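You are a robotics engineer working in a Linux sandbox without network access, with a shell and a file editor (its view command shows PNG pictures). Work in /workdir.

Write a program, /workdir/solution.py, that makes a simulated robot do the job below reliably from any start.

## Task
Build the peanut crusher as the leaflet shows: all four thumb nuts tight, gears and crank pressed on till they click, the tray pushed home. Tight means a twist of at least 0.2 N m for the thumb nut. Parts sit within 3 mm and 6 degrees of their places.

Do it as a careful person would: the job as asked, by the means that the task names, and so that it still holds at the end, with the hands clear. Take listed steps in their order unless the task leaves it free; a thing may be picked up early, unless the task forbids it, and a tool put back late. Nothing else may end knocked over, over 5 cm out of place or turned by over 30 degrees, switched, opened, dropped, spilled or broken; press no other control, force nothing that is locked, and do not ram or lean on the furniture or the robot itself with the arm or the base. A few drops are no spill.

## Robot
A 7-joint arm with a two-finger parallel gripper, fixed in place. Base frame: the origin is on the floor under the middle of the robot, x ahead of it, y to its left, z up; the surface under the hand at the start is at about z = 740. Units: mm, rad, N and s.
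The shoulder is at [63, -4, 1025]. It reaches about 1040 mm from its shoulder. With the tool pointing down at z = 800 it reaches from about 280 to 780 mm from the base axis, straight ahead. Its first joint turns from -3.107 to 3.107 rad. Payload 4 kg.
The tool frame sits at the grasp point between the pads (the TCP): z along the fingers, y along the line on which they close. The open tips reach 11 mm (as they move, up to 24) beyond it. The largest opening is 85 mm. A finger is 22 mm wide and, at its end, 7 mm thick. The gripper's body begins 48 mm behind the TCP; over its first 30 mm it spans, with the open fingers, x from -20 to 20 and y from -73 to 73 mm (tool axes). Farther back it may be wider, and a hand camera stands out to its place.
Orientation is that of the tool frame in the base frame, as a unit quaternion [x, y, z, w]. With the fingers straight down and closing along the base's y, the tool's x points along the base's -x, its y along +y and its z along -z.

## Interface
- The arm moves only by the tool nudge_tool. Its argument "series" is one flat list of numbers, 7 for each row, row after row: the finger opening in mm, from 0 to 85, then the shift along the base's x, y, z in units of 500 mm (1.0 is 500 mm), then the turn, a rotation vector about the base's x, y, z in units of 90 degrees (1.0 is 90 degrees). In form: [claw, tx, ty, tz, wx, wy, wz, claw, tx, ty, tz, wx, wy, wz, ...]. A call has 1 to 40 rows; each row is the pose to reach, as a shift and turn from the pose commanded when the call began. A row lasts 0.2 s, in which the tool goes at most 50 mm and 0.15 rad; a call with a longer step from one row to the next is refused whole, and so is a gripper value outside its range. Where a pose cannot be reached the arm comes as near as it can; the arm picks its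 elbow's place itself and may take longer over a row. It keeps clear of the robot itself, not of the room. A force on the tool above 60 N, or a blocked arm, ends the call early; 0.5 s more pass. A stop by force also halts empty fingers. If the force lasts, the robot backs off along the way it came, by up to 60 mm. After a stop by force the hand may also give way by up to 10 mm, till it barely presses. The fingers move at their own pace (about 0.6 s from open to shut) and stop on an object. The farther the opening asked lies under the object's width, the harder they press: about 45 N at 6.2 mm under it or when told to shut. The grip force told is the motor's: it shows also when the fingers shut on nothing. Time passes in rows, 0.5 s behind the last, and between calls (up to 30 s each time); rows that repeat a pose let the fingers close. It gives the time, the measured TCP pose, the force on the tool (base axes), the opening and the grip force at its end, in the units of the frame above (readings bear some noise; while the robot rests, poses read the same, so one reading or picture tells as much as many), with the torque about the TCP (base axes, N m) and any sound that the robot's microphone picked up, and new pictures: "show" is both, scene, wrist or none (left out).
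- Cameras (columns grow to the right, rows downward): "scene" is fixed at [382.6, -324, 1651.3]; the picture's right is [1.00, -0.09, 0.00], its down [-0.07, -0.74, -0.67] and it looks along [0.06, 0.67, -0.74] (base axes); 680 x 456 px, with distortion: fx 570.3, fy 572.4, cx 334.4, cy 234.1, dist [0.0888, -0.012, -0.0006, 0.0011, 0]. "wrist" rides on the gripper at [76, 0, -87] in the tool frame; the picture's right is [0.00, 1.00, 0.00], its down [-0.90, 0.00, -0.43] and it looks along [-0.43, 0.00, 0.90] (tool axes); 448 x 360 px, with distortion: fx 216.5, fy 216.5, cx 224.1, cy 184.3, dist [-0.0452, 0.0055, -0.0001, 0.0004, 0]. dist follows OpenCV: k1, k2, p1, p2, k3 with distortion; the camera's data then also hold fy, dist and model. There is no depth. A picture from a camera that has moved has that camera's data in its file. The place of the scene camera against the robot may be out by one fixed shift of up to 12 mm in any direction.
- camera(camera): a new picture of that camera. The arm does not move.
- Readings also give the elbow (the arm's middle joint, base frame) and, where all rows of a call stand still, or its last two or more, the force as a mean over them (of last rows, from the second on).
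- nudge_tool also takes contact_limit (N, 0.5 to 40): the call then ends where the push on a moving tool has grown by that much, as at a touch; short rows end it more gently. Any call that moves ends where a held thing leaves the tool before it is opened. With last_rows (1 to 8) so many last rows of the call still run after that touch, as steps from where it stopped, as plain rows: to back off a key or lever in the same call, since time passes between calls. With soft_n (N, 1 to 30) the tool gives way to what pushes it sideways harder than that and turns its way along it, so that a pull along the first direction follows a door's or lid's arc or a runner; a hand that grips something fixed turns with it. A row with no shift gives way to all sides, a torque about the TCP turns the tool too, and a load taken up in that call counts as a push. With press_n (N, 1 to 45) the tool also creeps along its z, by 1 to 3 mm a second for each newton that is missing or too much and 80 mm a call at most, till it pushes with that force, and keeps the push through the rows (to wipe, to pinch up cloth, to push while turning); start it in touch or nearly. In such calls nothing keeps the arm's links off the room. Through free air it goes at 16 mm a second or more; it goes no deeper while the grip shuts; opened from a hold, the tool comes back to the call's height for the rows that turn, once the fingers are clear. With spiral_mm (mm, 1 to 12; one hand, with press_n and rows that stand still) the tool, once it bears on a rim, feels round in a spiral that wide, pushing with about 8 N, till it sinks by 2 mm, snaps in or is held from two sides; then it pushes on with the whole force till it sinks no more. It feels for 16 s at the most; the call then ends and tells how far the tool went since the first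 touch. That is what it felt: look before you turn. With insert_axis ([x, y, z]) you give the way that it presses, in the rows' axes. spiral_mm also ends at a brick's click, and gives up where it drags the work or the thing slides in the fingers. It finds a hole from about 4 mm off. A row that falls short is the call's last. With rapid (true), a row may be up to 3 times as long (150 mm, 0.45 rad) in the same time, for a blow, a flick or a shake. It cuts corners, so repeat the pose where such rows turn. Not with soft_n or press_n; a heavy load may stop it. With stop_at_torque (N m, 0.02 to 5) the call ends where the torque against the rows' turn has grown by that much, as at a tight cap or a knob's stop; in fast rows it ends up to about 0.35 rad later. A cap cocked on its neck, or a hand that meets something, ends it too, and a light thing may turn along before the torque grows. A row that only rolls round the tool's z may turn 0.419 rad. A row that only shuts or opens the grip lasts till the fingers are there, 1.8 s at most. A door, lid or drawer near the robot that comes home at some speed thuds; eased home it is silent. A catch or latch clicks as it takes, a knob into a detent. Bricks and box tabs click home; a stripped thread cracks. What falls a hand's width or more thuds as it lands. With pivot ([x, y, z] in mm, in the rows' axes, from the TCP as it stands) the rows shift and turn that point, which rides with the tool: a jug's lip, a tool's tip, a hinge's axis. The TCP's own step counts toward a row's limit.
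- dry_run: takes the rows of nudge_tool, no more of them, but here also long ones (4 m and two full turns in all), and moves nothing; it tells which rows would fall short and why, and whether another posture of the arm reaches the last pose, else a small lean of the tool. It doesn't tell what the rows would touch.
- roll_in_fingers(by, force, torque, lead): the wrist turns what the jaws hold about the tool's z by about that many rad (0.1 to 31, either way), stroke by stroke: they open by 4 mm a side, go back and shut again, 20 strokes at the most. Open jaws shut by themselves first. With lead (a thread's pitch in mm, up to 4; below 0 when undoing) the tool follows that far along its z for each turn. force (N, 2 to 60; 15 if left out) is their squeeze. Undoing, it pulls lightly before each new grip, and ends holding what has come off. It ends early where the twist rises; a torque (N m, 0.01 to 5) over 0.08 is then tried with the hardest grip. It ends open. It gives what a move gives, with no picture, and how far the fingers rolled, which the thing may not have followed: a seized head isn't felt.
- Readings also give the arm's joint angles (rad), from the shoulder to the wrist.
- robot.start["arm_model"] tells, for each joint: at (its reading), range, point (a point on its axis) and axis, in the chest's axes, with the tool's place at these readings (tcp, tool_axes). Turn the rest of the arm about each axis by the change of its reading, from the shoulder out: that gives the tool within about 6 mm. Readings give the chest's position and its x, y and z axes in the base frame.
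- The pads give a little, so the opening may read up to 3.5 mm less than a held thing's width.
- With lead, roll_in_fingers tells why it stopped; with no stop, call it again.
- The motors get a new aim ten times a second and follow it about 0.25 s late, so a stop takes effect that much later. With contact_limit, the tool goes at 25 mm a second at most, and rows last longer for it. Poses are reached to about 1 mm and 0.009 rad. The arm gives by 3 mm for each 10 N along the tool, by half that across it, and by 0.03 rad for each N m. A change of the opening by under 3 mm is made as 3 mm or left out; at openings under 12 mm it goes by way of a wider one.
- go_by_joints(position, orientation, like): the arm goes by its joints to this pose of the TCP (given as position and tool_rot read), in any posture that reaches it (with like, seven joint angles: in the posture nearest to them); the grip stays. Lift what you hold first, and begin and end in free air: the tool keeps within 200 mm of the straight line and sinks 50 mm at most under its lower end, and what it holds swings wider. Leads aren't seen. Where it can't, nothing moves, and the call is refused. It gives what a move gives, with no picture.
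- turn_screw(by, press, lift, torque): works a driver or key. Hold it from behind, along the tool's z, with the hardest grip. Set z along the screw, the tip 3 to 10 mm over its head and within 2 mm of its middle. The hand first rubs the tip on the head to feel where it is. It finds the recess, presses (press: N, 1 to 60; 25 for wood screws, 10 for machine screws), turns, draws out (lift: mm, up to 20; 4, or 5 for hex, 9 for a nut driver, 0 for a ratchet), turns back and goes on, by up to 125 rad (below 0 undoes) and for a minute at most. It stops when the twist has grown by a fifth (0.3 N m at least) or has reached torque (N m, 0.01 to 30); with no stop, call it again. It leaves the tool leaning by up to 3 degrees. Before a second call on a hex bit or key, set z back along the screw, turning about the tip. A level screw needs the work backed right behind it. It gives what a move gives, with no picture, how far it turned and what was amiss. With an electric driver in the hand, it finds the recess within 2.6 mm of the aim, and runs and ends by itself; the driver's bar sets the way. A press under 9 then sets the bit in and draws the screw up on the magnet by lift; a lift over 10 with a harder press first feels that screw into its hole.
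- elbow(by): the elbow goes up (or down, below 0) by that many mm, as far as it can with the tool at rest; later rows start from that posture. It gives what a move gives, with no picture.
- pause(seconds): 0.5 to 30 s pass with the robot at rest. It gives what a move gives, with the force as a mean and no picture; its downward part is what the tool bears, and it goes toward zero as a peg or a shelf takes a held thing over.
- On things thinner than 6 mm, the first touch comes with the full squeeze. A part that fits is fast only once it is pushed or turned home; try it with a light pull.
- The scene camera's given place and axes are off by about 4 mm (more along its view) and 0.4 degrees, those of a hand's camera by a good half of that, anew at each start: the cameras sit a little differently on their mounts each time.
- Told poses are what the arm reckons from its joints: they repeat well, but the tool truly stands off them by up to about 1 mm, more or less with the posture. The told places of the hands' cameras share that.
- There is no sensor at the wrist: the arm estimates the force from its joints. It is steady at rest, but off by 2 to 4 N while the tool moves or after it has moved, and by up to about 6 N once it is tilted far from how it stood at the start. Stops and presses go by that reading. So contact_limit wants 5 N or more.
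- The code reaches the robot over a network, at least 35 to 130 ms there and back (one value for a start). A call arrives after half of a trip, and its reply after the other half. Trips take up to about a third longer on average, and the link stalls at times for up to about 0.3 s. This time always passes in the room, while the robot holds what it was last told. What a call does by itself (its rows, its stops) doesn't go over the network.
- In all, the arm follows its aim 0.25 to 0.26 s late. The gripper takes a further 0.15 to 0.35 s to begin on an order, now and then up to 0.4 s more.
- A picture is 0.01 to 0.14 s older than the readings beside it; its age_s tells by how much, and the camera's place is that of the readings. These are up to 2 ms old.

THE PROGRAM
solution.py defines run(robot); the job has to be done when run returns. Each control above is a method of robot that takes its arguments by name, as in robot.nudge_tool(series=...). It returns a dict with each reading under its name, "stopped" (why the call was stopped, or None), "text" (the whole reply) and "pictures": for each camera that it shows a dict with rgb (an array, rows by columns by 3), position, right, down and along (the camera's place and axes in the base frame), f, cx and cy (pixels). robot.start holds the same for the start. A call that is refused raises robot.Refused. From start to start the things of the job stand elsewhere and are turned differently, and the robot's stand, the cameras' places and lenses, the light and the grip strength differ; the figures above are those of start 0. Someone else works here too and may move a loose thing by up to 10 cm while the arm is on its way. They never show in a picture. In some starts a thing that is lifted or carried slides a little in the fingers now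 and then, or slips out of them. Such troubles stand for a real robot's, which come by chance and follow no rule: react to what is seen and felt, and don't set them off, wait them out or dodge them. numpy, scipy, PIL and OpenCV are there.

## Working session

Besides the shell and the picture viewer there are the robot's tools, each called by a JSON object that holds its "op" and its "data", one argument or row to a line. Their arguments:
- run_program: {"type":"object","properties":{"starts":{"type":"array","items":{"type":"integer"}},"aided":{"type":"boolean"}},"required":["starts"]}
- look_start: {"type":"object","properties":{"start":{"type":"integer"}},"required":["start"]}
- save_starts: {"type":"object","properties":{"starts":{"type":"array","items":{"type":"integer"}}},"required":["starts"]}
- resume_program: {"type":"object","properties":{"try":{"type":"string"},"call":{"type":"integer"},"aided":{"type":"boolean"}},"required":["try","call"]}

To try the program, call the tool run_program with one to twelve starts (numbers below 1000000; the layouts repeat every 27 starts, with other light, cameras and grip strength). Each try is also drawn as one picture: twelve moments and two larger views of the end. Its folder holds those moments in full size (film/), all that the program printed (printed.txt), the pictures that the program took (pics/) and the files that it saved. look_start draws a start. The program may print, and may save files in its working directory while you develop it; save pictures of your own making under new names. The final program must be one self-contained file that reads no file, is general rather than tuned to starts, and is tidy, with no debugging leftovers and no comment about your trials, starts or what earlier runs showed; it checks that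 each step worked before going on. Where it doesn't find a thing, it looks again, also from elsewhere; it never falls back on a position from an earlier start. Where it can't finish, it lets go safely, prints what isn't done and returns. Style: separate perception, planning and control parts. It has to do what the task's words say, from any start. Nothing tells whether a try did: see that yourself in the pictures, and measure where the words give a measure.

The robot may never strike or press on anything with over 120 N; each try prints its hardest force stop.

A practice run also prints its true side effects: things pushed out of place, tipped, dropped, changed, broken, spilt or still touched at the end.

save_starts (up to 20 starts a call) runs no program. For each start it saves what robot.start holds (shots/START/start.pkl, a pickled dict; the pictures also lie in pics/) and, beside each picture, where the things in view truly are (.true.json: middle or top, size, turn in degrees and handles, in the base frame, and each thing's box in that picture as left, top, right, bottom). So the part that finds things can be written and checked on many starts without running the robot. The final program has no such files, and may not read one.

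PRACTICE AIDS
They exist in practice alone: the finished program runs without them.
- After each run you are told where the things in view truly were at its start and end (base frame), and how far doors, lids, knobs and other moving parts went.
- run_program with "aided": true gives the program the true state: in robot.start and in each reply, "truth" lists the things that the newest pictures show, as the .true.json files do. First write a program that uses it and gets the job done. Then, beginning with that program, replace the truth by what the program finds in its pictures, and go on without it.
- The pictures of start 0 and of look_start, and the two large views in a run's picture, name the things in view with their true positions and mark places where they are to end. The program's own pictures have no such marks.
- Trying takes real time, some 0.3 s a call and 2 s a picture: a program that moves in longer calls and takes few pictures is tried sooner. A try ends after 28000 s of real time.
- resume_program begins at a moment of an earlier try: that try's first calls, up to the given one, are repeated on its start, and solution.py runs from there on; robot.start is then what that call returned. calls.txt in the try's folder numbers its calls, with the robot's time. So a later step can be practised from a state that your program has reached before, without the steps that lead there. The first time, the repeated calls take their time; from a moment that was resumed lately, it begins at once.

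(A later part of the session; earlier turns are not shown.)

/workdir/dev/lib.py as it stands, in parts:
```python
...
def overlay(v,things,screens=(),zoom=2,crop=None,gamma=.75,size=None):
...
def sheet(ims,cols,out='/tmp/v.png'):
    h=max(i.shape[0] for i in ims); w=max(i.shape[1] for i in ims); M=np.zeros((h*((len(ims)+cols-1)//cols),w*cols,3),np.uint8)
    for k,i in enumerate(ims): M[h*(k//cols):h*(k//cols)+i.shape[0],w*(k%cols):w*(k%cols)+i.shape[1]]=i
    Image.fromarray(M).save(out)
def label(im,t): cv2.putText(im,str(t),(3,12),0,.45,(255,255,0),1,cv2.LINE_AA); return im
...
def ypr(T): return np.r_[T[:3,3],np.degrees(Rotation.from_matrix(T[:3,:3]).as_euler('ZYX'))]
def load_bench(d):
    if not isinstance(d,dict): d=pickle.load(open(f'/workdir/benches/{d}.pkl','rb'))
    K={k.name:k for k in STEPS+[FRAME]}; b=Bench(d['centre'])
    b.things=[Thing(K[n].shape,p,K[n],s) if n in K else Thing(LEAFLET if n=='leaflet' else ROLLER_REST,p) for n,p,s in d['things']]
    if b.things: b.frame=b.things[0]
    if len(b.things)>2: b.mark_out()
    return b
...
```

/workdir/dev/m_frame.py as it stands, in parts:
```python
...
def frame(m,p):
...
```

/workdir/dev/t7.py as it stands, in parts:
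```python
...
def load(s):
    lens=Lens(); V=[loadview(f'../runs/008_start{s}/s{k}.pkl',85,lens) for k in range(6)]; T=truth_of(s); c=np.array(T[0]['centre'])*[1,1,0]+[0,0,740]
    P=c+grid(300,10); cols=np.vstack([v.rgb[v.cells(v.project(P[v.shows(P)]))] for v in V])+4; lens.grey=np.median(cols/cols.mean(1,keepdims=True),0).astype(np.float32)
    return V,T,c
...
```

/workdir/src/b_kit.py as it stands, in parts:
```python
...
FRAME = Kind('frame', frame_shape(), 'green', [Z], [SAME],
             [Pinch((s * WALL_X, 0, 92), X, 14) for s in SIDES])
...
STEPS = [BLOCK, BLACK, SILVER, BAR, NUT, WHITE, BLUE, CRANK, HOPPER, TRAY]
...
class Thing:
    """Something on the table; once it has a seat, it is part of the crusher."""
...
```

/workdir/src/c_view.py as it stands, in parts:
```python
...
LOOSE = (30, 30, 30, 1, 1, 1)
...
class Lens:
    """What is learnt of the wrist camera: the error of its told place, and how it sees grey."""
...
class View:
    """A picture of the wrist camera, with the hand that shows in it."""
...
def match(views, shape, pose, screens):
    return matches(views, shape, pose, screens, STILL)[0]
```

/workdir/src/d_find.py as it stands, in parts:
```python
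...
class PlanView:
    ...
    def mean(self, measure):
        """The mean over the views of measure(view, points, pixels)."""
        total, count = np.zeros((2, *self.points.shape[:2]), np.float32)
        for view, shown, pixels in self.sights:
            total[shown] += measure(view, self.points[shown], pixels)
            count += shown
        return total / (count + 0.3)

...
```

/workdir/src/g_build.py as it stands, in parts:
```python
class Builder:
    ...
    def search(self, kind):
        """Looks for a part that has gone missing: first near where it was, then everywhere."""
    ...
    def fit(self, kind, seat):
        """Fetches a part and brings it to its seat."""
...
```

```bash
cd /workdir && cat > dev/lg.sh <<'EOF'
#!/bin/bash
# lg.sh RUN START PATTERN before after [width] : log lines round the first match
f=/workdir/runs/$(printf %03d $1)_start$2/log.txt
grep -n -m${7:-1} -B$4 -A$5 -E "$3" $f | sed -E 's/ St\(.*//; s/\.0([],])/\1/g; s/, /,/g; s/-0([],])/0\1/g' | cut -c1-${6:-190}
EOF
chmod +x dev/lg.sh; for s in 113 114 115 116 117; do echo == $s; grep -h "< track_frame" runs/024_start$s/log.txt | awk '{ if ($3=="None") printf "None "; else printf "%s ", $11}'; echo; done; dev/lg.sh 24 113 "track_frame None" 14 22
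```

```text
== 113
0.69 None 0.69 None 0.67 0.68 0.67 0.68 0.72 0.69 0.67 0.70 0.70 0.61 0.65 0.55 0.44 0.47 0.65 0.67 0.62 0.61 0.67 0.64 None 
== 114
0.73 0.74 0.68 0.71 0.73 0.76 0.68 0.73 0.55 0.60 0.47 0.49 0.46 0.46 0.45 0.48 0.54 0.68 0.45 None 
== 115
0.69 None 0.70 0.72 0.71 0.71 0.70 0.69 0.70 0.69 None 
== 116
0.66 None 0.70 None 0.66 0.66 0.67 0.69 0.71 0.70 0.67 0.72 0.65 0.50 0.44 0.50 0.67 0.65 0.67 0.65 0.69 
== 117
0.72 None 0.76 0.73 0.73 0.70 0.71 0.71 0.74 0.76 0.69 0.67 0.73 0.57 0.51 0.53 0.53 0.64 
45-  < track_frame [565.9,267.9,740.1,38.3,-0.1,0] (0.1s) q 0.69 TRUE [565,267,805] yaw 38.0 err [0.9,0.8,0.6]
46-  > close_on frame@[565.9,267.9,740.1,38.3,-0.1,0]
47-   #26 t85 3r o32 d[0.5,0.6,-42] err[-0.1,0.5,0.6]  p[526.2,237.1,873.1] F[0.6,0.2,-1.1] w32.3 q[0.4,0.7,0,1.5,0,1,1.8]
48-   #27 t87 5r o32 d[0.1,-0.5,-30.6] err[0.5,-0.3,-0.4] {'contact_limit': 10} p[526.8,236.3,842.1] F[0,0.4,-1.5] w32.3 q[0.4,0.7,0,1.5,0,0.9,1.8]
49-   #28 t88 2r o32 d[-0.5,0.3,0.4] err[0.5,-0.3,-0.2] {'contact_limit': 10} p[526.8,236.3,842.3] F[0,0.5,-1.5] w32.3 q[0.4,0.7,0,1.5,0,0.9,1.8]
50-   #29 t89 2r o32 d[-0.5,0.3,0.2] err[-1,0.4,-0.2] {'contact_limit': 10} p[525.3,237,842.3] F[0.4,-0.5,-1.2] w32.3 q[0.4,0.7,0,1.5,0,0.9,1.7]
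51-   #30 t90 2r o32 d[1,-0.4,0.2] err[-0.3,-0.1,0.7] {'contact_limit': 10} p[526,236.5,843.2] F[1.8,0.3,-1.7] w32.3 q[0.5,0.7,0,1.5,0,0.9,1.7]
52-   #31 t92 4r o7 d[0,0,0] err[0.1,0.1,0.1]  p[526.1,236.6,843.3] F[2.4,0.8,-1.5] w14.1 q[0.5,0.7,0,1.5,0,0.9,1.7]
53-  < close_on True (0.0s) 
54-  #32 t97 21r o7 d[30.9,75.5,8.2] err[4.1,1.3,-4.6]  p[561.1,313.4,846.9] F[8.6,2.5,-16.4] w23.5 q[0.8,0.9,0.5,1.2,-0.4,1.1,-0.3]
55-  #33 t98 2r o7 d[0,0,-7] err[-0.3,-0.5,7.3]  p[560.8,312.9,847.2] F[3.6,0.1,-1.6] w21.6 q[0.8,0.9,0.5,1.3,-0.5,1.1,-0.3]
56-  #34 t100 4r o32 d[0,0,0] err[0.2,0.2,0.2]  p[561,313.1,847.4] F[-0.4,0.9,-1.3] w32.3 q[0.8,0.9,0.5,1.2,-0.4,1.1,-0.2] SHORT
57-  #35 t102 5r o32 d[-0.7,0,70] err[-3.5,-1,-3.5]  p[556.8,312.1,913.9] F[1.7,0.3,-2.6] w31.9 q[0.8,0.8,0.6,1.2,-0.4,1.3,-0.3]
58-  view 11
59:  < track_frame None (0.1s) 
60- ! drag Setback the frame is not where it was
61-! arrange Setback the frame is not where it was
62-> search_frame
63- #37 t104 5r o32 d[-0.7,0,70] err[-0.3,-0.2,0.5]  p[555.8,311.9,984.4] F[0.7,1.1,-1.5] w31.9 q[0.8,0.7,0.6,1,-0.4,1.4,-0.3]
64- #38 t106 4r o85 d[0,0,0] err[-0.1,0.1,0]  p[555.7,312,984.4] F[0.7,1.1,-1.5] w85.1 q[0.8,0.7,0.6,1,-0.4,1.4,-0.3]
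65- #39 t112 JOINTS err[0.1,-0.2,0.4] dq0.09  p[531,320.4,1017.1] F[0,0.3,-1.9] w85.1 q[0.6,0.7,-0.1,1,0.1,1.5,1.5]
66- view 12
67- #41 t122 JOINTS err[-0.3,-0.6,-0.4] dq0.09  p[594.5,204.1,1016.3] F[1.1,0.1,-2.6] w85.1 q[0.4,0.7,0.1,1,0,1.5,-1.4]
68- view 13
69-> arrange
70- < plan_arrangement Move(frame@[579.8,266.8,740.2,-72.3,0,0]
71- > drag Move(frame@[579.8,266.8,740.2,-72.3,0,0]
72-  #43 t139 4r o32 d[0,0,0] err[0,0.2,0]  p[594.5,204.3,1016.3] F[1.2,-0.1,-2.6] w31.7 q[0.4,0.7,0.1,1,0,1.5,-1.4]
73-  #44 t144 JOINTS err[-0.1,0,-0.6] dq0.06  p[564.5,314.8,934.2] F[0.8,-0.3,-2.5] w31.9 q[0.6,0.8,0,1.1,0,1.3,-0.2]
74-  #45 t144 2r o32 d[0.1,0,-21.4] err[0.6,0.4,1]  p[565.2,315.2,913.8] F[1.1,0.1,-1.1] w31.9 q[0.6,0.8,0,1.1,0,1.3,-0.2]
75-  view 14
76-  < track_frame [580.3,266.1,740,-72.5,0,0] (0.1s) q 0.69 TRUE [580,266,805] yaw -73.0 err [0.3,0.1,0.5]
77-  > close_on frame@[580.3,266.1,740,-72.5,0,0]
78-   #47 t146 3r o32 d[-0.1,-0.9,-41.3] err[-0.5,-0.4,-0.3]  p[564.6,313.9,872.2] F[1.6,0.3,-1.7] w31.9 q[0.6,0.8,0,1.2,0,1.1,-0.3]
79-   #48 t148 5r o32 d[0.5,0.4,-29.7] err[-0.2,0,-0.2] {'contact_limit': 10} p[564.9,314.3,842.3] F[2,-0.2,-1.5] w31.7 q[0.5,0.8,0,1.2,0,1.1,-0.3]
80-   #49 t149 2r o32 d[0.2,0,0.2] err[-0.2,0.1,0.2] {'contact_limit': 10} p[564.9,314.4,842.7] F[1.8,0.1,-1.9] w31.9 q[0.6,0.9,0,1.2,0,1.1,-0.2]
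81-   #50 t151 4r o7 d[0,0,0] err[0,-0.1,-0.2]  p[564.9,314.3,842.5] F[1.8,0.1,-1.8] w14.1 q[0.6,0.9,0,1.2,0,1.1,-0.3]
```

```bash
cd /workdir && cat > dev/sm.sh <<'EOF'
#!/bin/bash
# summary of a log without plain motion lines: sm.sh RUN START FROM TO
f=/workdir/runs/$(printf %03d $1)_start$2/log.txt
sed -n "${3:-1},${4:-\$}p" $f | grep -nE "^ *[<>!]|STOP|HEARD|SHORT|REFUSED|Error|view" | grep -vE "view|< approach|< take|< aim|> close_on|> take|> confirm|> insert|close_on True" | sed -E 's/ St\(.*//; s/\.0([],])/\1/g; s/, /,/g; s/-0([],])/0\1/g; s/\([0-9.]+s\)//; s/ q\[[^]]*\]//; s/stopped in row/r/; s/the force on the tool changed by as much as was asked.*/touch/; s/ +/ /g; s/TRUE \[[^]]*\]//' | cut -c1-${5:-170}
EOF
chmod +x dev/sm.sh; grep -n "> fit" runs/024_start113/log.txt | cut -c1-60; dev/sm.sh 24 113 | awk '/> fit thumb/{p=1} p' | head -50
```

```text
120:> fit bearing block [50.5, 18.7, 88.0, 0.0, 0.0, 0.0]
155:> fit bearing block [50.5, -18.7, 88.0, 0.0, 0.0, 0.0]
187:> fit bearing block [-50.5, 18.7, 88.0, 0.0, 0.0, 0.0]
223:> fit bearing block [-50.5, -18.7, 88.0, 0.0, 0.0, 0.0]
256:> fit short black roller [0.0, 18.7, 101.0, 0.0, 0.0, 0.
290:> fit long silver roller [0.0, -18.7, 101.0, 0.0, 0.0, 0
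326:> fit clamp bar [50.5, 0.0, 112.0, 0.0, 0.0, 0.0]
361:> fit clamp bar [-50.5, 0.0, 112.0, 0.0, 0.0, 0.0]
394:> fit thumb nut [50.5, 48.0, 124.0, 0.0, 0.0, 0.0]
425:> fit thumb nut [50.5, 48.0, 124.0, 0.0, 0.0, 0.0]
462:> fit thumb nut [50.5, -48.0, 124.0, 0.0, 0.0, 0.0]
506:> fit thumb nut [50.5, -48.0, 124.0, 0.0, 0.0, 0.0]
394:> fit thumb nut [50.5,48,124,0,0,0]
399: < sight [241.7,590,740,0.2,0,0] q 0.70 moved [1.3,0,0]  yaw -161.0 err [0.7,0,0.5]
410: < close_on False 
411: ! take Setback the thumb nut was missed
412:! fit Setback the thumb nut was missed
413:> search thumb nut
420: < find_parts [thumb nut@[302.9,566.9,740.2,-0.4,0,0]] 
425:> fit thumb nut [50.5,48,124,0,0,0]
431: < sight [302.5,566.6,740.7,2.5,0,0] q 0.70 moved [0.2,-0.1,0]  yaw -163.0 err [0.5,0.6,1.2]
447: < track_grip [0,-0.4,26.2,90,-0.1,176.6] q 0.46 slid [0.18,-0.36,-2.13] [0.1,-3.4,0]
448: < track_frame [562.7,252.2,740.1,-90.2,0,0] q 0.67  yaw -90.0 err [-0.4,0.2,0.6]
451: #274 t550 5r o17 d[-0.3,-0.3,-13.9] err[0.1,0.3,11.7] {'contact_limit': 6} p[609.3,202.8,899] F[0.4,1,-2.5] w24.4 STOP r 3: touch
452: > tighten
455: #277 t739 roll_in_fingers10.542 {'by': 31,'lead': 1.1,'torque': 0.3} p[610,202,890.8] F[0.4,0.6,-0.1] w36.3 STOP the twist at the wrist rose to the torque asked for
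460: < track_frame [563,252,739.9,-90.5,0,0] q 0.64  yaw -91.0 err [-0.1,-0.1,0.4]
461: < is_seated True q 0.71 off [-0.7,0.1,0.3] [-1.4,0.6,0]  yaw 127.0 err [0.4,0,0.4]
462:> fit thumb nut [50.5,-48,124,0,0,0]
468: < sight [576.8,435.5,740,0,0,0] q 0.71 moved [1.1,-0.8,0.1]  yaw 127.0 err [-0.2,-0.5,0.5]
484: < track_grip [0.6,-0.3,26.4,90,0.1,-177.7] q 0.65 slid [0.79,-0.28,-1.17] [-0.1,2.3,0]
485: < track_frame None 
486: ! aim Setback the frame is not where it was
487: ! insert Setback the frame is not where it was
488:! fit Setback the frame is not where it was
489:> search_frame
497:> put_down
501: < track_grip [-0.4,-0.3,28.2,90,0.1,-179.7] q 0.00 slid [-0.97,-0.03,1.71] [0,-2,0]
506:> fit thumb nut [50.5,-48,124,0,0,0]
510: < sight None 
511: ! approach Setback the thumb nut is not where it was
512: ! take Setback the thumb nut is not where it was
513:! fit Setback the thumb nut is not where it was
514:> search thumb nut
522: < find_parts [thumb nut@[483.2,284.5,752.1,-0.9,-90,-179.1]] 
527: < find_parts [] 
538: < find_parts [thumb nut@[516.3,-115.3,752.1,47.3,-90,179],thumb nut@[552.2,-151.2,752.1,54.3,-90,170.2]] 
559: < find_parts [] 
574: < find_parts [thumb nut@[655.7,169.5,752.1,-39,-90,-173.8]] 
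575:! search Impasse can't find a thumb nut
576:> retire
```

```bash
cd /workdir && sed -n '400,410p;478,504p' runs/024_start113/log.txt | sed -E 's/ St\(.*//; s/\.0([],])/\1/g; s/, /,/g' | cut -c1-200; cat >> dev/lib.py <<'EOF'
def lv(run,start,n):
    d=pickle.load(open(f'/workdir/runs/{run:03d}_start{start}/v{n:03d}.pkl','rb')); lens=Lens(); lens.mount,lens.grey=d['mount'],d['grey']
    v=View(d['picture'],d['tool'],d['width'],lens); v.d=d; v.truth=d['truth']; v.bench=load_bench(d); K={k.name:k for k in STEPS}
    v.held=d['held'] and Thing(K[d['held'][0]].shape,d['tool']@d['held'][1],K[d['held'][0]]); v.tag=f'{start}/{n}'; return v
def show(specs,cols=3,zoom=1.0,marks=True):
    ims=[]
    for sp in specs:
        v=lv(*sp); T=v.bench.things+([v.held] if v.held else []); ims.append(label(overlay(v,T if marks else [],T,zoom),v.tag))
    sheet(ims,cols)
EOF
grep -n -B1 "track_frame None" runs/024_start11[345]/log.txt | grep -v None | cut -c1-60;  grep -n -B2 "track_frame None" runs/024_start11[345]/log.txt | grep view
```

```text
  < approach Move(thumb nut@[241.7,590,740,0.2,-0,-0]
  > close_on thumb nut@[241.7,590,740,0.2,-0,-0]
   #241 t476 3r o42 d[0.2,0.7,-39.5] err[-0.6,0.7,0.8]  p[241.1,590.7,798.9] F[0.3,0.6,-1.5] w42.5 q[1.3,1,-0,1.1,0,1,-0.5]
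   #242 t478 5r o42 d[0.6,-0.7,-30.8] err[-0.8,-0.1,-0.7] {'contact_limit': 10} p[240.9,589.9,767.4] F[0.8,0.7,-1.4] w42.5 q[1.3,1,-0,1.2,0,1,-0.5]
   #243 t479 2r o42 d[0.8,0.1,0.7] err[0.3,0.7,0.2] {'contact_limit': 10} p[242,590.7,768.3] F[0.7,0.3,-1.2] w42.5 q[1.3,1,-0,1.1,0,1,-0.5]
   #244 t480 2r o42 d[-0.3,-0.7,-0.2] err[0.8,-0.6,0] {'contact_limit': 10} p[242.5,589.4,768.1] F[1,0.7,-1.6] w42.5 q[1.3,1,-0,1.2,0,1,-0.5]
   #245 t482 2r o42 d[-0.8,0.6,-0] err[-0.5,0.4,0.2] {'contact_limit': 10} p[241.2,590.4,768.3] F[0.7,0.5,-0.9] w42.5 q[1.3,1,-0,1.1,0,1,-0.5]
   #246 t483 4r o17 d[0,0,0] err[0,-0.1,-0.1]  p[241.2,590.3,768.2] F[0.7,0.7,-1.2] w17.6 q[1.3,1,-0,1.1,0,1,-0.5]
   #247 t485 4r o42 d[0,0,0] err[0,0,0]  p[241.2,590.3,768.2] F[0.6,0.7,-1.2] w42.5 q[1.3,1,-0,1.1,0,1,-0.5]
   #248 t487 5r o42 d[0,0,70] err[-0.2,-0.6,0.5]  p[241,589.7,838.7] F[0.6,0,-1.1] w42.5 q[1.3,0.9,-0,1.1,0,1.1,-0.5]
  < close_on False (0.0s) 
  #291 t759 4r o17 d[0,-0.2,30.5] err[-0.2,-0.7,0.1]  p[576.6,434.8,798.2] F[2.5,-1.8,-1.4] w24.0 q[0.7,1.1,-0.1,0.8,0.1,1.2,0.8]
 < take Move(thumb nut@[576.8,435.5,740,-0,-0,-0]
 > insert
  #292 t762 12r o17 d[-62.1,-232.9,120.6] err[0.4,0.2,-0.2]  p[514.9,202.1,918.6] F[1.1,-0.1,-1.5] w24.0 q[0.4,0.6,0,1.5,-0,1.1,0.6]
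  #293 t763 2r o17 d[-0.4,-0.2,-7.5] err[-0.6,0.1,-0.1]  p[513.9,202,911] F[0.9,-1.3,-0.7] w24.0 q[0.4,0.6,0,1.5,-0,1,0.6]
   view 53
   < track_grip [0.6,-0.3,26.4,90,0.1,-177.7] (0.0s) q 0.65 slid [0.79,-0.28,-1.17] [-0.1,2.3,0]
   < track_frame None (0.0s) 
  ! aim Setback the frame is not where it was
 ! insert Setback the frame is not where it was
! fit Setback the frame is not where it was
> search_frame
 #295 t765 5r o17 d[-0.4,-0.2,70] err[0.4,-0.3,0.7]  p[513.9,201.5,981.7] F[0.5,-0.1,-1.8] w24.0 q[0.4,0.5,0,1.4,-0,1.2,0.6]
 #296 t768 4r o85 d[0,0,0] err[-0.2,-0.1,-0.4]  p[513.7,201.4,981.3] F[0.6,-0.1,-1.7] w85.1 q[0.4,0.5,0,1.4,-0,1.2,0.6]
 #297 t770 11r o85 d[17.3,108.5,35.3] err[0,0.3,0.3]  p[531,310.2,1016.9] F[0.3,-1.5,-0.7] w85.1 q[0.5,0.7,-0.2,1,0.1,1.5,1.4]
 view 54
 #299 t774 15r o85 d[37.1,-61.6,12.7] err[0.4,0.5,-0.4]  p[568.5,249.1,1029.2] F[0.1,-0.5,-1] w85.1 q[0.5,0.7,0.2,1,-0.1,1.5,0]
 #300 t778 14r o85 d[26.4,-55.1,-12.6] err[0.1,-0.8,-0.2]  p[595,193.2,1016.4] F[1.9,0.7,-0.5] w85.1 q[0.6,0.7,0.5,1,-0.3,1.5,-1.2]
 view 55
> put_down
 #302 t789 24r o85 d[-18.2,242.3,-117.5] err[-0,0.8,-0]  p[576.8,436.3,898.9] F[0.5,-1.2,-0.2] w85.1 q[0.7,1,-0.1,0.6,0.1,1.5,0.8]
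 #303 t790 5r o85 d[0,-0.8,-100.8] err[-0.5,-0.8,0.6]  p[576.3,434.7,798.7] F[-1.1,-0.1,-0.1] w85.1 q[0.7,1.1,-0.1,0.8,0.1,1.2,0.8]
 view 56
 < track_grip [-0.4,-0.3,28.2,90,0.1,-179.7] (0.0s) q 0.00 slid [-0.97,-0.03,1.71] [0,-2,0]
 #305 t792 2r o85 d[0.9,1.3,-18.6] err[0.3,-0,-0.5]  p[577.5,436,779.6] F[0.1,-0.3,0.5] w85.1 q[0.7,1.1,-0.1,0.8,0.1,1.2,0.8]
 #306 t793 5r o85 d[-0.3,0,-14.5] err[0.2,0.2,-0.3] {'contact_limit': 6} p[577.4,436.2,764.8] F[0.4,-0.9,-0.6] w85.1 q[0.7,1.2,-0.1,0.8,0.1,1.2,0.8]
 #307 t795 4r o42 d[0,0,0] err[0,0.1,0.1]  p[577.4,436.3,764.9] F[0.4,-0.9,-0.5] w42.5 q[0.7,1.2,-0.1,0.8,0.1,1.2,0.8]
runs/024_start113/log.txt-58-  view 11
--
runs/024_start113/log.txt-87-  view 15
--
runs/024_start113/log.txt-484-   < track_grip [0.6, -0.3, 26
--
runs/024_start114/log.txt-414-    view 44
--
runs/024_start115/log.txt-91-  view 13
--
runs/024_start115/log.txt-303-   < track_grip [3.3, -0.4, 33
runs/024_start113/log.txt-58-  view 11
runs/024_start113/log.txt-87-  view 15
runs/024_start113/log.txt-483-   view 53
runs/024_start114/log.txt-414-    view 44
runs/024_start115/log.txt-91-  view 13
runs/024_start115/log.txt-302-   view 34
```

```bash
cd /workdir && cat > dev/errs.py <<'EOF'
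import re,glob,numpy as np,sys
R=[]
for f in glob.glob(f'/workdir/runs/{sys.argv[1]}_*/log.txt'):
    prev=None
    for l in open(f):
        m=re.search(r'#\d+ t\d+ (\d+)r o\d+ d(\[.*?\]) err(\[.*?\])',l)
        if m and 'STOP' not in l and 'SHORT' not in l:
            d,e=np.array(eval(m[2])),np.array(eval(m[3]))
            if abs(e).max()<2.5 and abs(d).max()>0:
                if prev is not None: R.append((np.linalg.norm(d),*e,*prev,*d,'contact' in l))
                prev=e; continue
            if abs(d).max()==0: continue
        if '#' in l: prev=None
R=np.array(R)
for lo,hi in((0,.7),(.7,1.2),(1.2,3),(3,20),(20,60),(60,900)):
    S=R[(R[:,0]>=lo)&(R[:,0]<hi)]; print(lo,hi,len(S),'rms',np.sqrt((S[:,1:4]**2).mean(0)).round(2),'slope on prev',[(np.polyfit(S[:,4+k],S[:,1+k],1)[0]).round(2) for k in range(3)],'resid',[(S[:,1+k]-np.polyval(np.polyfit(S[:,4+k],S[:,1+k],1),S[:,4+k])).std().round(2) for k in range(3)])
EOF
python3 dev/errs.py 024; cd dev; python3 -c "
from lib import *
show([(24,113,53),(24,114,44),(24,115,34),(24,113,15)],2,1.5)"
```

```text
0 0.7 93 rms [0.44 0.38 0.44] slope on prev [np.float64(-0.54), np.float64(-0.3), np.float64(-0.38)] resid [np.float64(0.41), np.float64(0.36), np.float64(0.42)]
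0.7 1.2 76 rms [0.41 0.44 0.47] slope on prev [np.float64(-0.39), np.float64(-0.26), np.float64(-0.43)] resid [np.float64(0.36), np.float64(0.41), np.float64(0.4)]
1.2 3 13 rms [0.49 0.73 0.38] slope on prev [np.float64(-0.16), np.float64(0.01), np.float64(0.15)] resid [np.float64(0.46), np.float64(0.64), np.float64(0.3)]
3 20 80 rms [0.36 0.42 0.44] slope on prev [np.float64(-0.5), np.float64(-0.5), np.float64(-0.51)] resid [np.float64(0.31), np.float64(0.34), np.float64(0.34)]
20 60 143 rms [0.41 0.45 0.48] slope on prev [np.float64(-0.3), np.float64(-0.57), np.float64(-0.33)] resid [np.float64(0.39), np.float64(0.39), np.float64(0.45)]
60 900 62 rms [0.39 0.46 0.55] slope on prev [np.float64(-0.5), np.float64(-0.38), np.float64(-0.52)] resid [np.float64(0.33), np.float64(0.41), np.float64(0.47)]
```

View /tmp/v.png

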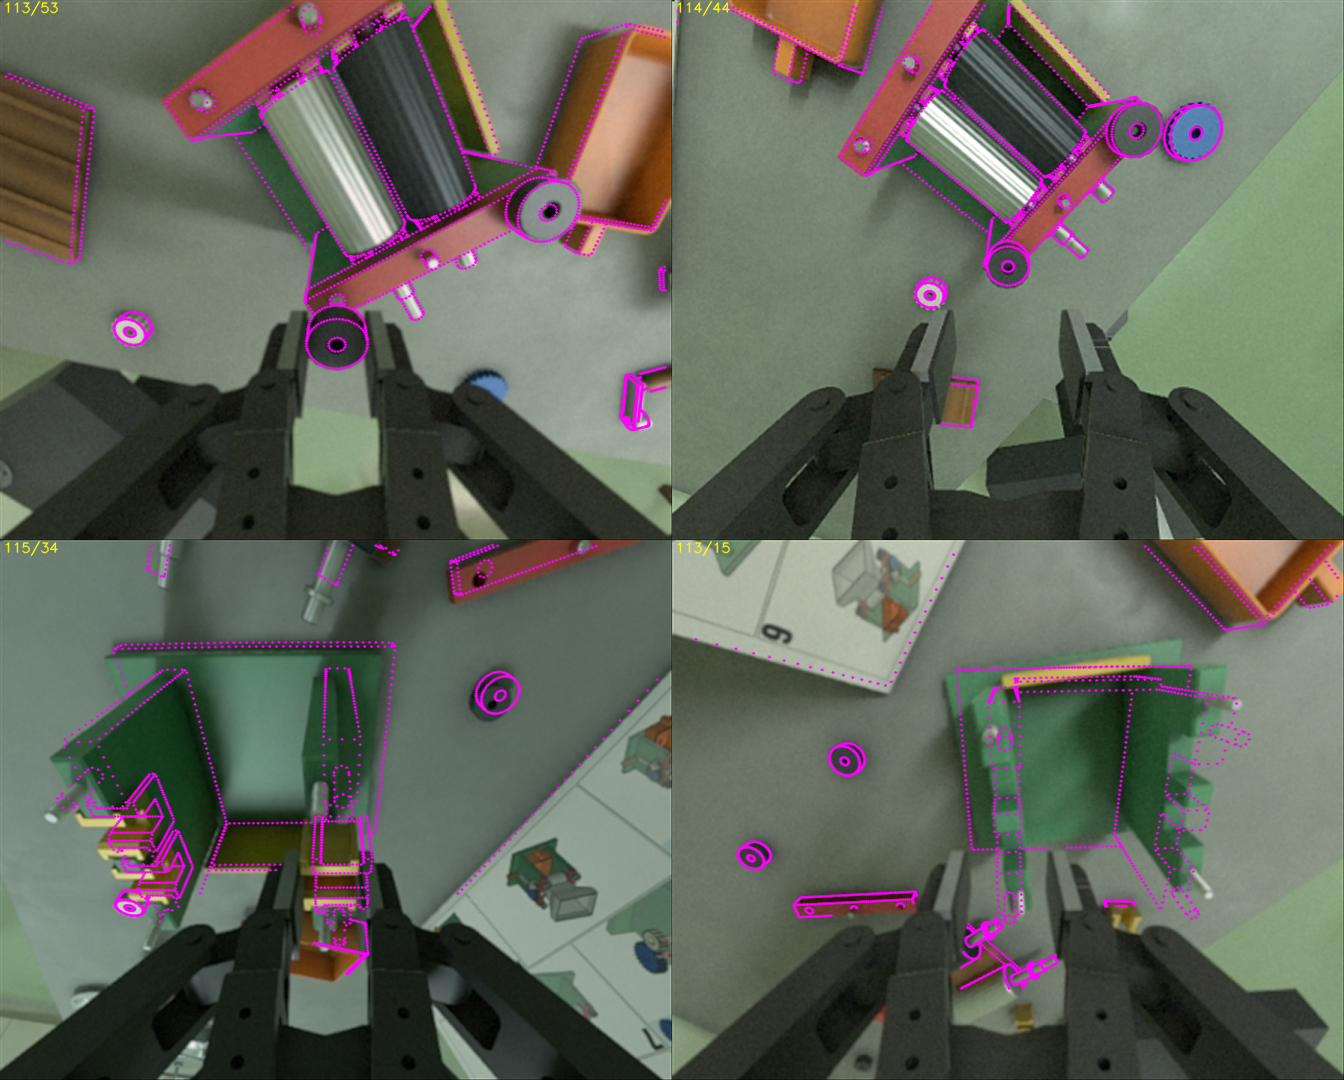

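```bash
cd /workdir && sed -n '296,302p;308,322p' runs/024_start115/log.txt | sed -E 's/ St\(.*//; s/\.0([],])/\1/g; s/, /,/g' | cut -c1-230; echo; dev/sm.sh 24 116 | awk '/> fit thumb/{p=1} p' | sed -n '1,22p'; echo; dev/sm.sh 24 117 | awk '/> fit clamp/{p=1} p' | head -40
```

```text
 < take Move(bearing block@[528.5,103,740.2,57,0,-0]
 > insert
  #190 t390 3r o14 d[0,0,54.5] err[0.2,0.3,-0.4]  p[530.9,104.5,854.1] F[-0.1,0.8,-0.2] w21.2 q[0.1,0.8,-0.1,1.4,-0.1,1.2,-0.6]
  #191 t394 16r o14 d[54.4,59.6,71.1] err[0.3,-0.4,-0.5]  p[585.6,163.7,924.7] F[-1.3,-1.2,0.8] w21.2 q[0.1,0.7,-0.4,1.2,0.3,1.3,0.6]
  #192 t397 15r o14 d[43.5,87.5,-2.4] err[0.3,0,0.1]  p[629.4,251.2,922.4] F[1.3,-2.5,1.5] w21.2 q[0.2,0.8,-0.7,1.2,0.8,1.2,1.8]
  #193 t398 2r o14 d[-0.3,-0,-29.1] err[-0.6,0.1,-0.1]  p[628.5,251.3,893.2] F[0.2,-2,-0.7] w21.2 q[0.2,0.8,-0.7,1.3,0.8,1.1,1.8]
   view 34
> search_frame
 #195 t400 5r o14 d[-16.6,6.2,67.7] err[0.4,0.6,-0.2]  p[612.3,258.1,960.7] F[0.6,-1.5,-0.5] w21.2 q[0.2,0.8,-0.7,1.2,0.7,1.3,1.8]
 #196 t402 4r o85 d[0,0,0] err[0,-0.4,0.5]  p[612.3,257.7,961.2] F[0.6,-0.6,0.8] w85.3 q[0.2,0.8,-0.7,1.2,0.7,1.3,1.8] HEARD thud,thud
 #197 t404 8r o85 d[-15,-4,55] err[-0.5,-0.4,0]  p[596.8,253.3,1016.2] F[0,-0.8,1.8] w85.3 q[0.2,0.8,-0.7,0.9,0.5,1.6,1.4]
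 view 35
 #199 t408 15r o85 d[4.6,-57,6.1] err[-0.1,0.2,0.6]  p[601.3,196.5,1022.9] F[1.5,-1.1,0.9] w85.3 q[0.2,0.6,-0.3,1.1,0.2,1.3,-0.1]
 #200 t412 14r o85 d[8.5,-75.3,-10.9] err[0.2,0.4,0.1]  p[610,121.6,1012.1] F[-0.6,-1.1,0.6] w85.3 q[0.2,0.5,-0,1.4,-0,1,-1.2]
 view 36
> put_down
 #202 t417 8r o85 d[-79.2,-20,-109.5] err[0.1,-0.1,-0.6]  p[530.9,101.5,902] F[0.5,-0.3,1.1] w85.3 q[0,0.7,-0.2,1.4,-0.1,1.3,-0.7]
 #203 t418 5r o85 d[-0.1,0.1,-101.5] err[3.3,-0.1,15.7]  p[534.1,101.5,816.2] F[-7.6,-7,31.1] w85.5 q[-0,0.8,-0.2,1.5,-0.1,1,-0.6]
! put_down Setback the arm did not get through
> put_down
 #204 t419 2r o85 d[-3.3,0.1,-15.7] err[4,0.2,16.5]  p[534.8,101.8,817] F[-1.4,-3.7,5.6] w85.3 q[-0,0.8,-0.2,1.5,-0.1,1,-0.6] STOP stopped in row 2: the force on the tool passed its limit at 64 N (the readi
! put_down Setback the arm did not get through

408:> fit thumb nut [50.5,48,124,0,0,0]
414: < sight [431.3,466.8,740.2,0.1,0,0] q 0.74 moved [0.2,-0.4,0.1]  yaw 59.0 err [1.3,-0.2,0.7]
430: < track_grip [0.7,0.3,26.8,90,-0.2,179.5] q 0.66 slid [0.52,0.34,-1.29] [0.2,-0.5,0]
431: < track_frame [591.1,248.3,740.1,-87.1,0,0] q 0.69  yaw -88.0 err [0,-0.7,0.6]
434: #260 t483 5r o17 d[-0.2,-0.3,-14] err[0.3,0.1,10.1] {'contact_limit': 6} p[640.9,201.1,898] F[1.7,-0.3,-0.2] w23.9 STOP r 2: touch
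435: > tighten
438: #263 t680 roll_in_fingers9.477 {'by': 31,'lead': 1.1,'torque': 0.3} p[642.3,201,894.5] F[-0.2,-0.4,4.5] w35.9 STOP the twist at the wrist rose to the torque asked fo
441: ! tighten Setback the thumb nut did not take on its stud
442: ! insert Setback the thumb nut did not take on its stud
443:! fit Setback the thumb nut did not take on its stud
444:> search thumb nut
451: < find_parts [] 
456: < find_parts [] 
467: < find_parts [] 
480: < find_parts [] 
495: < find_parts [thumb nut@[1170.6,-234.9,740,0,0,0],thumb nut@[1006.8,-94.4,752.1,85.2,-90,-162.1]] 
496:! search Impasse can't find a thumb nut
497:> retire

295:> fit clamp bar [50.5,0,112,0,0,0]
303: < sight [398,194.7,740.3,174,0,0.1] q 0.69 moved [0.6,-0.8,0.1]  yaw 174.0 err [0,-1.3,0]
319: < track_grip [0.6,0.2,29,89.9,0.1,179.8] q 0.77 slid [-0.04,0.2,-1.04] [-0.1,-0.2,-0.1]
320: < track_frame [583.3,196.7,740,-127.5,0.1,-0.2] q 0.53  yaw -128.0 err [0.5,-0.5,0.5]
325: #196 t339 8r o9 d[0.6,-0.6,-26.3] err[0.6,-0.1,4.3] {'contact_limit': 8} p[553.9,155.6,882.2] F[-1.6,-0.5,2.7] w15.9 STOP r 8: touch
330: < track_frame [583.3,196.2,740.3,-127.5,0.1,0] q 0.64  yaw -128.0 err [0.3,-0.9,0.8]
331: < is_seated True q 0.78 off [-0.1,0.7,0.2] [0.8,-0.7,0.3]  yaw -127.0 err [-1.5,-1,0]
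332:> fit clamp bar [-50.5,0,112,0,0,0]
333: > set_aside clamp bar@[549,659.2,739.9,68.6,0,0]
334: < plan_shift Move(clamp bar@[549,659.2,739.9,68.6,0,0]
336: < plan_shift Move(clamp bar@[549,659.2,739.9,68.6,0,0]
340: < sight None 
341: ! approach Setback the clamp bar is not where it was
342: ! take Setback the clamp bar is not where it was
343: ! set_aside Setback the clamp bar is not where it was
344:! fit Setback the clamp bar is not where it was
345:> search clamp bar
352: < find_parts [clamp bar@[603.3,676.4,739.4,68.1,0,0]] 
357:> fit clamp bar [-50.5,0,112,0,0,0]
358: > set_aside clamp bar@[602.9,675.8,740.4,68.3,-0.1,0]
359: < plan_shift Move(clamp bar@[602.9,675.8,740.4,68.3,-0.1,0]
361: < plan_shift Move(clamp bar@[602.9,675.8,740.4,68.3,-0.1,0]
365: < sight [602.7,675.7,740.5,68.4,-0.1,0] q 0.84 moved [-0.1,-0.1,0.1]  yaw 68.0 err [0.7,-1.3,0.3]
366: < plan_shift Move(clamp bar@[602.7,675.7,740.5,68.4,-0.1,0]
377: < close_on False 
378: ! take Setback the clamp bar was missed
379: ! set_aside Setback the clamp bar was missed
380:! fit Setback the clamp bar was missed
381:> search clamp bar
388: < find_parts [clamp bar@[604.8,676.6,740.3,58.7,0,0]] 
393:> fit clamp bar [-50.5,0,112,0,0,0]
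394: > set_aside clamp bar@[605.1,677.1,740.1,58.7,-0.1,0]
395: < plan_shift None 
396: ! set_aside Impasse can't get hold of a clamp bar
397:! fit Impasse can't get hold of a clamp bar
398:> retire
```

```bash
cd /workdir/dev && python3 -c "
from lib import *
for n in (30,31,32,33,34,35):
    v=lv(24,115,n); print(n,v.d['picture']['age_s'],ypr(inv(v.d['tool'])@v.told),ypr(v.bench.frame.pose),[(t['centre'],t['yaw']) for t in v.truth if 'frame' in t['name']])
v=lv(24,115,34); S=[v.held]
p=fit([v],FRAME.shape,v.bench.frame.pose,S,LOOSE,reaches=(20,16,12,10,8,6,4,3,2,2)); print(ypr(p),match([v],FRAME.shape,p,S), ypr(v.pose))
show([(24,115,33),(24,115,34),(24,117,39),(24,116,44)],2,1.5)"; sed -n '366,377p' ../runs/024_start117/log.txt | sed -E 's/\.0([],])/\1/g; s/, /,/g' | cut -c1-260;  sed -n '430,441p' ../runs/024_start116/log.txt | sed -E 's/ St\(.*//; s/\.0([],])/\1/g; s/, /,/g' | cut -c1-200; grep -n view ../runs/024_start117/log.txt | sed -n '36,44p' | tr '\n' ' '; grep -n view ../runs/024_start116/log.txt | sed -n '43,48p' | tr '\n' ' '
```

```text
30 0.09 [ 75.91  -1.02 -86.9   89.87  -0.07 -25.57] [ 629.83  196.66  739.31 -112.01   -0.06    0.12] [([631.0, 192.0, 805.0], -112.0)]
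31 0.093 [ 75.73  -1.66 -87.03  89.93   0.09 -25.6 ] [ 629.02  196.46  739.96 -112.32   -0.13    0.08] [([631.0, 192.0, 805.0], -113.0)]
32 0.092 [ 75.79  -1.49 -87.    89.86  -0.01 -25.57] [ 629.53  196.3   739.51 -112.53   -0.12    0.  ] [([631.0, 192.0, 805.0], -113.0)]
33 0.108 [ 75.92  -1.02 -86.7   89.95  -0.02 -25.61] [ 629.53  196.3   739.51 -112.53   -0.12    0.  ] [([631.0, 192.0, 805.0], -113.0)]
34 0.083 [ 75.89  -1.22 -87.07  89.95  -0.08 -25.43] [ 629.53  196.3   739.51 -112.53   -0.12    0.  ] [([631.0, 193.0, 805.0], -113.0)]
35 0.106 [ 75.71  -1.22 -87.05  89.95   0.01 -25.44] [ 629.53  196.3   739.51 -112.53   -0.12    0.  ] [([631.0, 192.0, 805.0], -113.0)]
[ 631.11  186.9   738.25 -112.72   -0.95   -0.27] 0.48426033244636724 [539.22 284.38 963.97  67.81  -0.81 140.77]
    < plan_shift Move(clamp bar@[602.7,675.7,740.5,68.4,-0.1,-0] St([592,668.5,772.8,-29.4,-18.5,-156.7] q[1,1.4,0,0.4,0.3,1,-1.6] o34 c5.0 b[]) St([387.1,474.1,772.3,60.6,-18.5,-156.7] q[0.7,0.8,0,1.6,-0.8,0.7,1] o34 c2.8 b[])) (0.2s) 
   < approach Move(clamp bar@[602.7,675.7,740.5,68.4,-0.1,-0] St([592,668.5,772.8,-29.4,-18.5,-156.7] q[1,1.4,0,0.4,0.3,1,-1.6] o34 c5.0 b[]) St([387.1,474.1,772.3,60.6,-18.5,-156.7] q[0.7,0.8,0,1.6,-0.8,0.7,1] o34 c2.8 b[])) (0.7s) 
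   > close_on clamp bar@[602.7,675.7,740.5,68.4,-0.1,-0] St([592,668.5,772.8,-29.4,-18.5,-156.7] q[1,1.4,0,0.4,0.3,1,-1.6] o34 c5.0 b[])
    #216 t387 3r o34 d[18,7.9,-34] err[-0.2,-0.6,0.4]  p[578.3,661.9,799.3] F[-4,-2.5,-0.3] w33.5 q[1,1.3,0,0.5,0.3,0.9,-1.6]
    #217 t389 5r o34 d[13.7,6.6,-26.5] err[0.2,0.7,0.1] {'contact_limit': 10} p[592.2,669.2,772.9] F[-2.3,-2,0.1] w33.5 q[1,1.4,-0,0.3,0.3,1,-1.6]
    #218 t390 2r o34 d[-0.2,-0.7,-0.1] err[0.3,-0.6,-0.2] {'contact_limit': 10} p[592.3,667.9,772.6] F[-1.6,-1.4,-0.7] w33.5 q[1,1.4,-0,0.4,0.3,1,-1.6]
    #219 t391 2r o34 d[-0.3,0.6,0.2] err[0.2,0.4,0.4] {'contact_limit': 10} p[592.2,668.9,773.2] F[-2.9,-1.6,0.5] w33.5 q[1,1.4,-0,0.4,0.3,0.9,-1.6]
    #220 t392 2r o34 d[-0.2,-0.4,-0.4] err[-0.1,0.1,0.6] {'contact_limit': 10} p[591.9,668.6,773.4] F[-0.3,-1.3,0] w33.5 q[1,1.4,-0,0.4,0.3,1,-1.6]
    #221 t394 4r o9 d[0,0,0] err[0.5,0.5,4.4]  p[592.4,669.1,777.8] F[-2.1,-2.1,3.5] w5.9 q[1,1.4,-0,0.4,0.3,1,-1.6]
    #222 t396 4r o34 d[0,0,0] err[-0.1,-0.1,0.1]  p[592.3,669,777.9] F[-1.5,-2,-0.1] w34.0 q[1,1.4,-0,0.4,0.3,1,-1.6]
    #223 t398 5r o34 d[-31.4,-14.4,60.9] err[-0.1,-0.1,-5]  p[560.8,654.5,833.8] F[-2.6,-0.5,-1.1] w34.0 q[1,1.2,0,0.6,0.3,0.9,-1.6]
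   < close_on False (0.0s) 
   < track_grip [0.7,0.3,26.8,90,-0.2,179.5] (0.0s) q 0.66 slid [0.52,0.34,-1.29] [0.2,-0.5,0]
   < track_frame [591.1,248.3,740.1,-87.1,-0,0] (0.1s) q 0.69 TRUE [591,249,805] yaw -88.0 err [0,-0.7,0.6]
  < aim [640.6,201,890.9,-12.1,-0.5,179.7] (0.1s) 
  #259 t482 2r o17 d[-1.7,0.8,-9.6] err[0.2,0.3,-0]  p[640.8,201.3,901.9] F[0.4,-0.1,2.4] w24.3 q[0.4,0.8,0.1,1,-0.1,1.3,-0.5]
  #260 t483 5r o17 d[-0.2,-0.3,-14] err[0.3,0.1,10.1] {'contact_limit': 6} p[640.9,201.1,898] F[1.7,-0.3,-0.2] w23.9 q[0.4,0.8,0.1,1,-0.1,1.3,-0.5] STOP stopped in row 2: the force on the tool changed
  > tighten
   #261 t546 roll_in_fingers15.184 {'by': 31,'lead': 1.1,'torque': 0.3} p[641.9,201.3,897.6] F[0.2,-2.6,3.5] w35.9 q[0.6,0.9,0.6,1,-0.5,1.4,-2.9]
   #262 t618 roll_in_fingers15.708 {'by': 31,'lead': 1.1,'torque': 0.3} p[642.7,201.1,895.5] F[-0.9,0,2.9] w35.9 q[0.6,0.9,0.6,1,-0.5,1.4,-2.9]
   #263 t680 roll_in_fingers9.477 {'by': 31,'lead': 1.1,'torque': 0.3} p[642.3,201,894.5] F[-0.2,-0.4,4.5] w35.9 q[0.3,0.9,-0,1,0,1.3,-0.2] STOP the twist at the wrist rose to the torque asked for
   #264 t682 4r o42 d[0,0,0] err[0,0,0]  p[642.3,201,894.5] F[-0.1,-0.5,4.6] w42.8 q[0.3,0.9,-0,1,0,1.3,-0.2]
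   #265 t683 5r o42 d[1.4,0.1,70] err[-0.2,-0.4,-0.1]  p[643.5,200.7,964.4] F[0.5,-0.9,2.5] w42.8 q[0.3,0.8,-0,0.9,0,1.5,-0.2]
  ! tighten Setback the thumb nut did not take on its stud
318:   view 35 329:   view 36 339:    view 37 349: view 38 351: view 39 354: view 40 356: view 41 364:    view 42 385: view 43 396:   view 42 405:   view 43 413:   view 44 429:   view 45 448: view 46 450: view 47 
```

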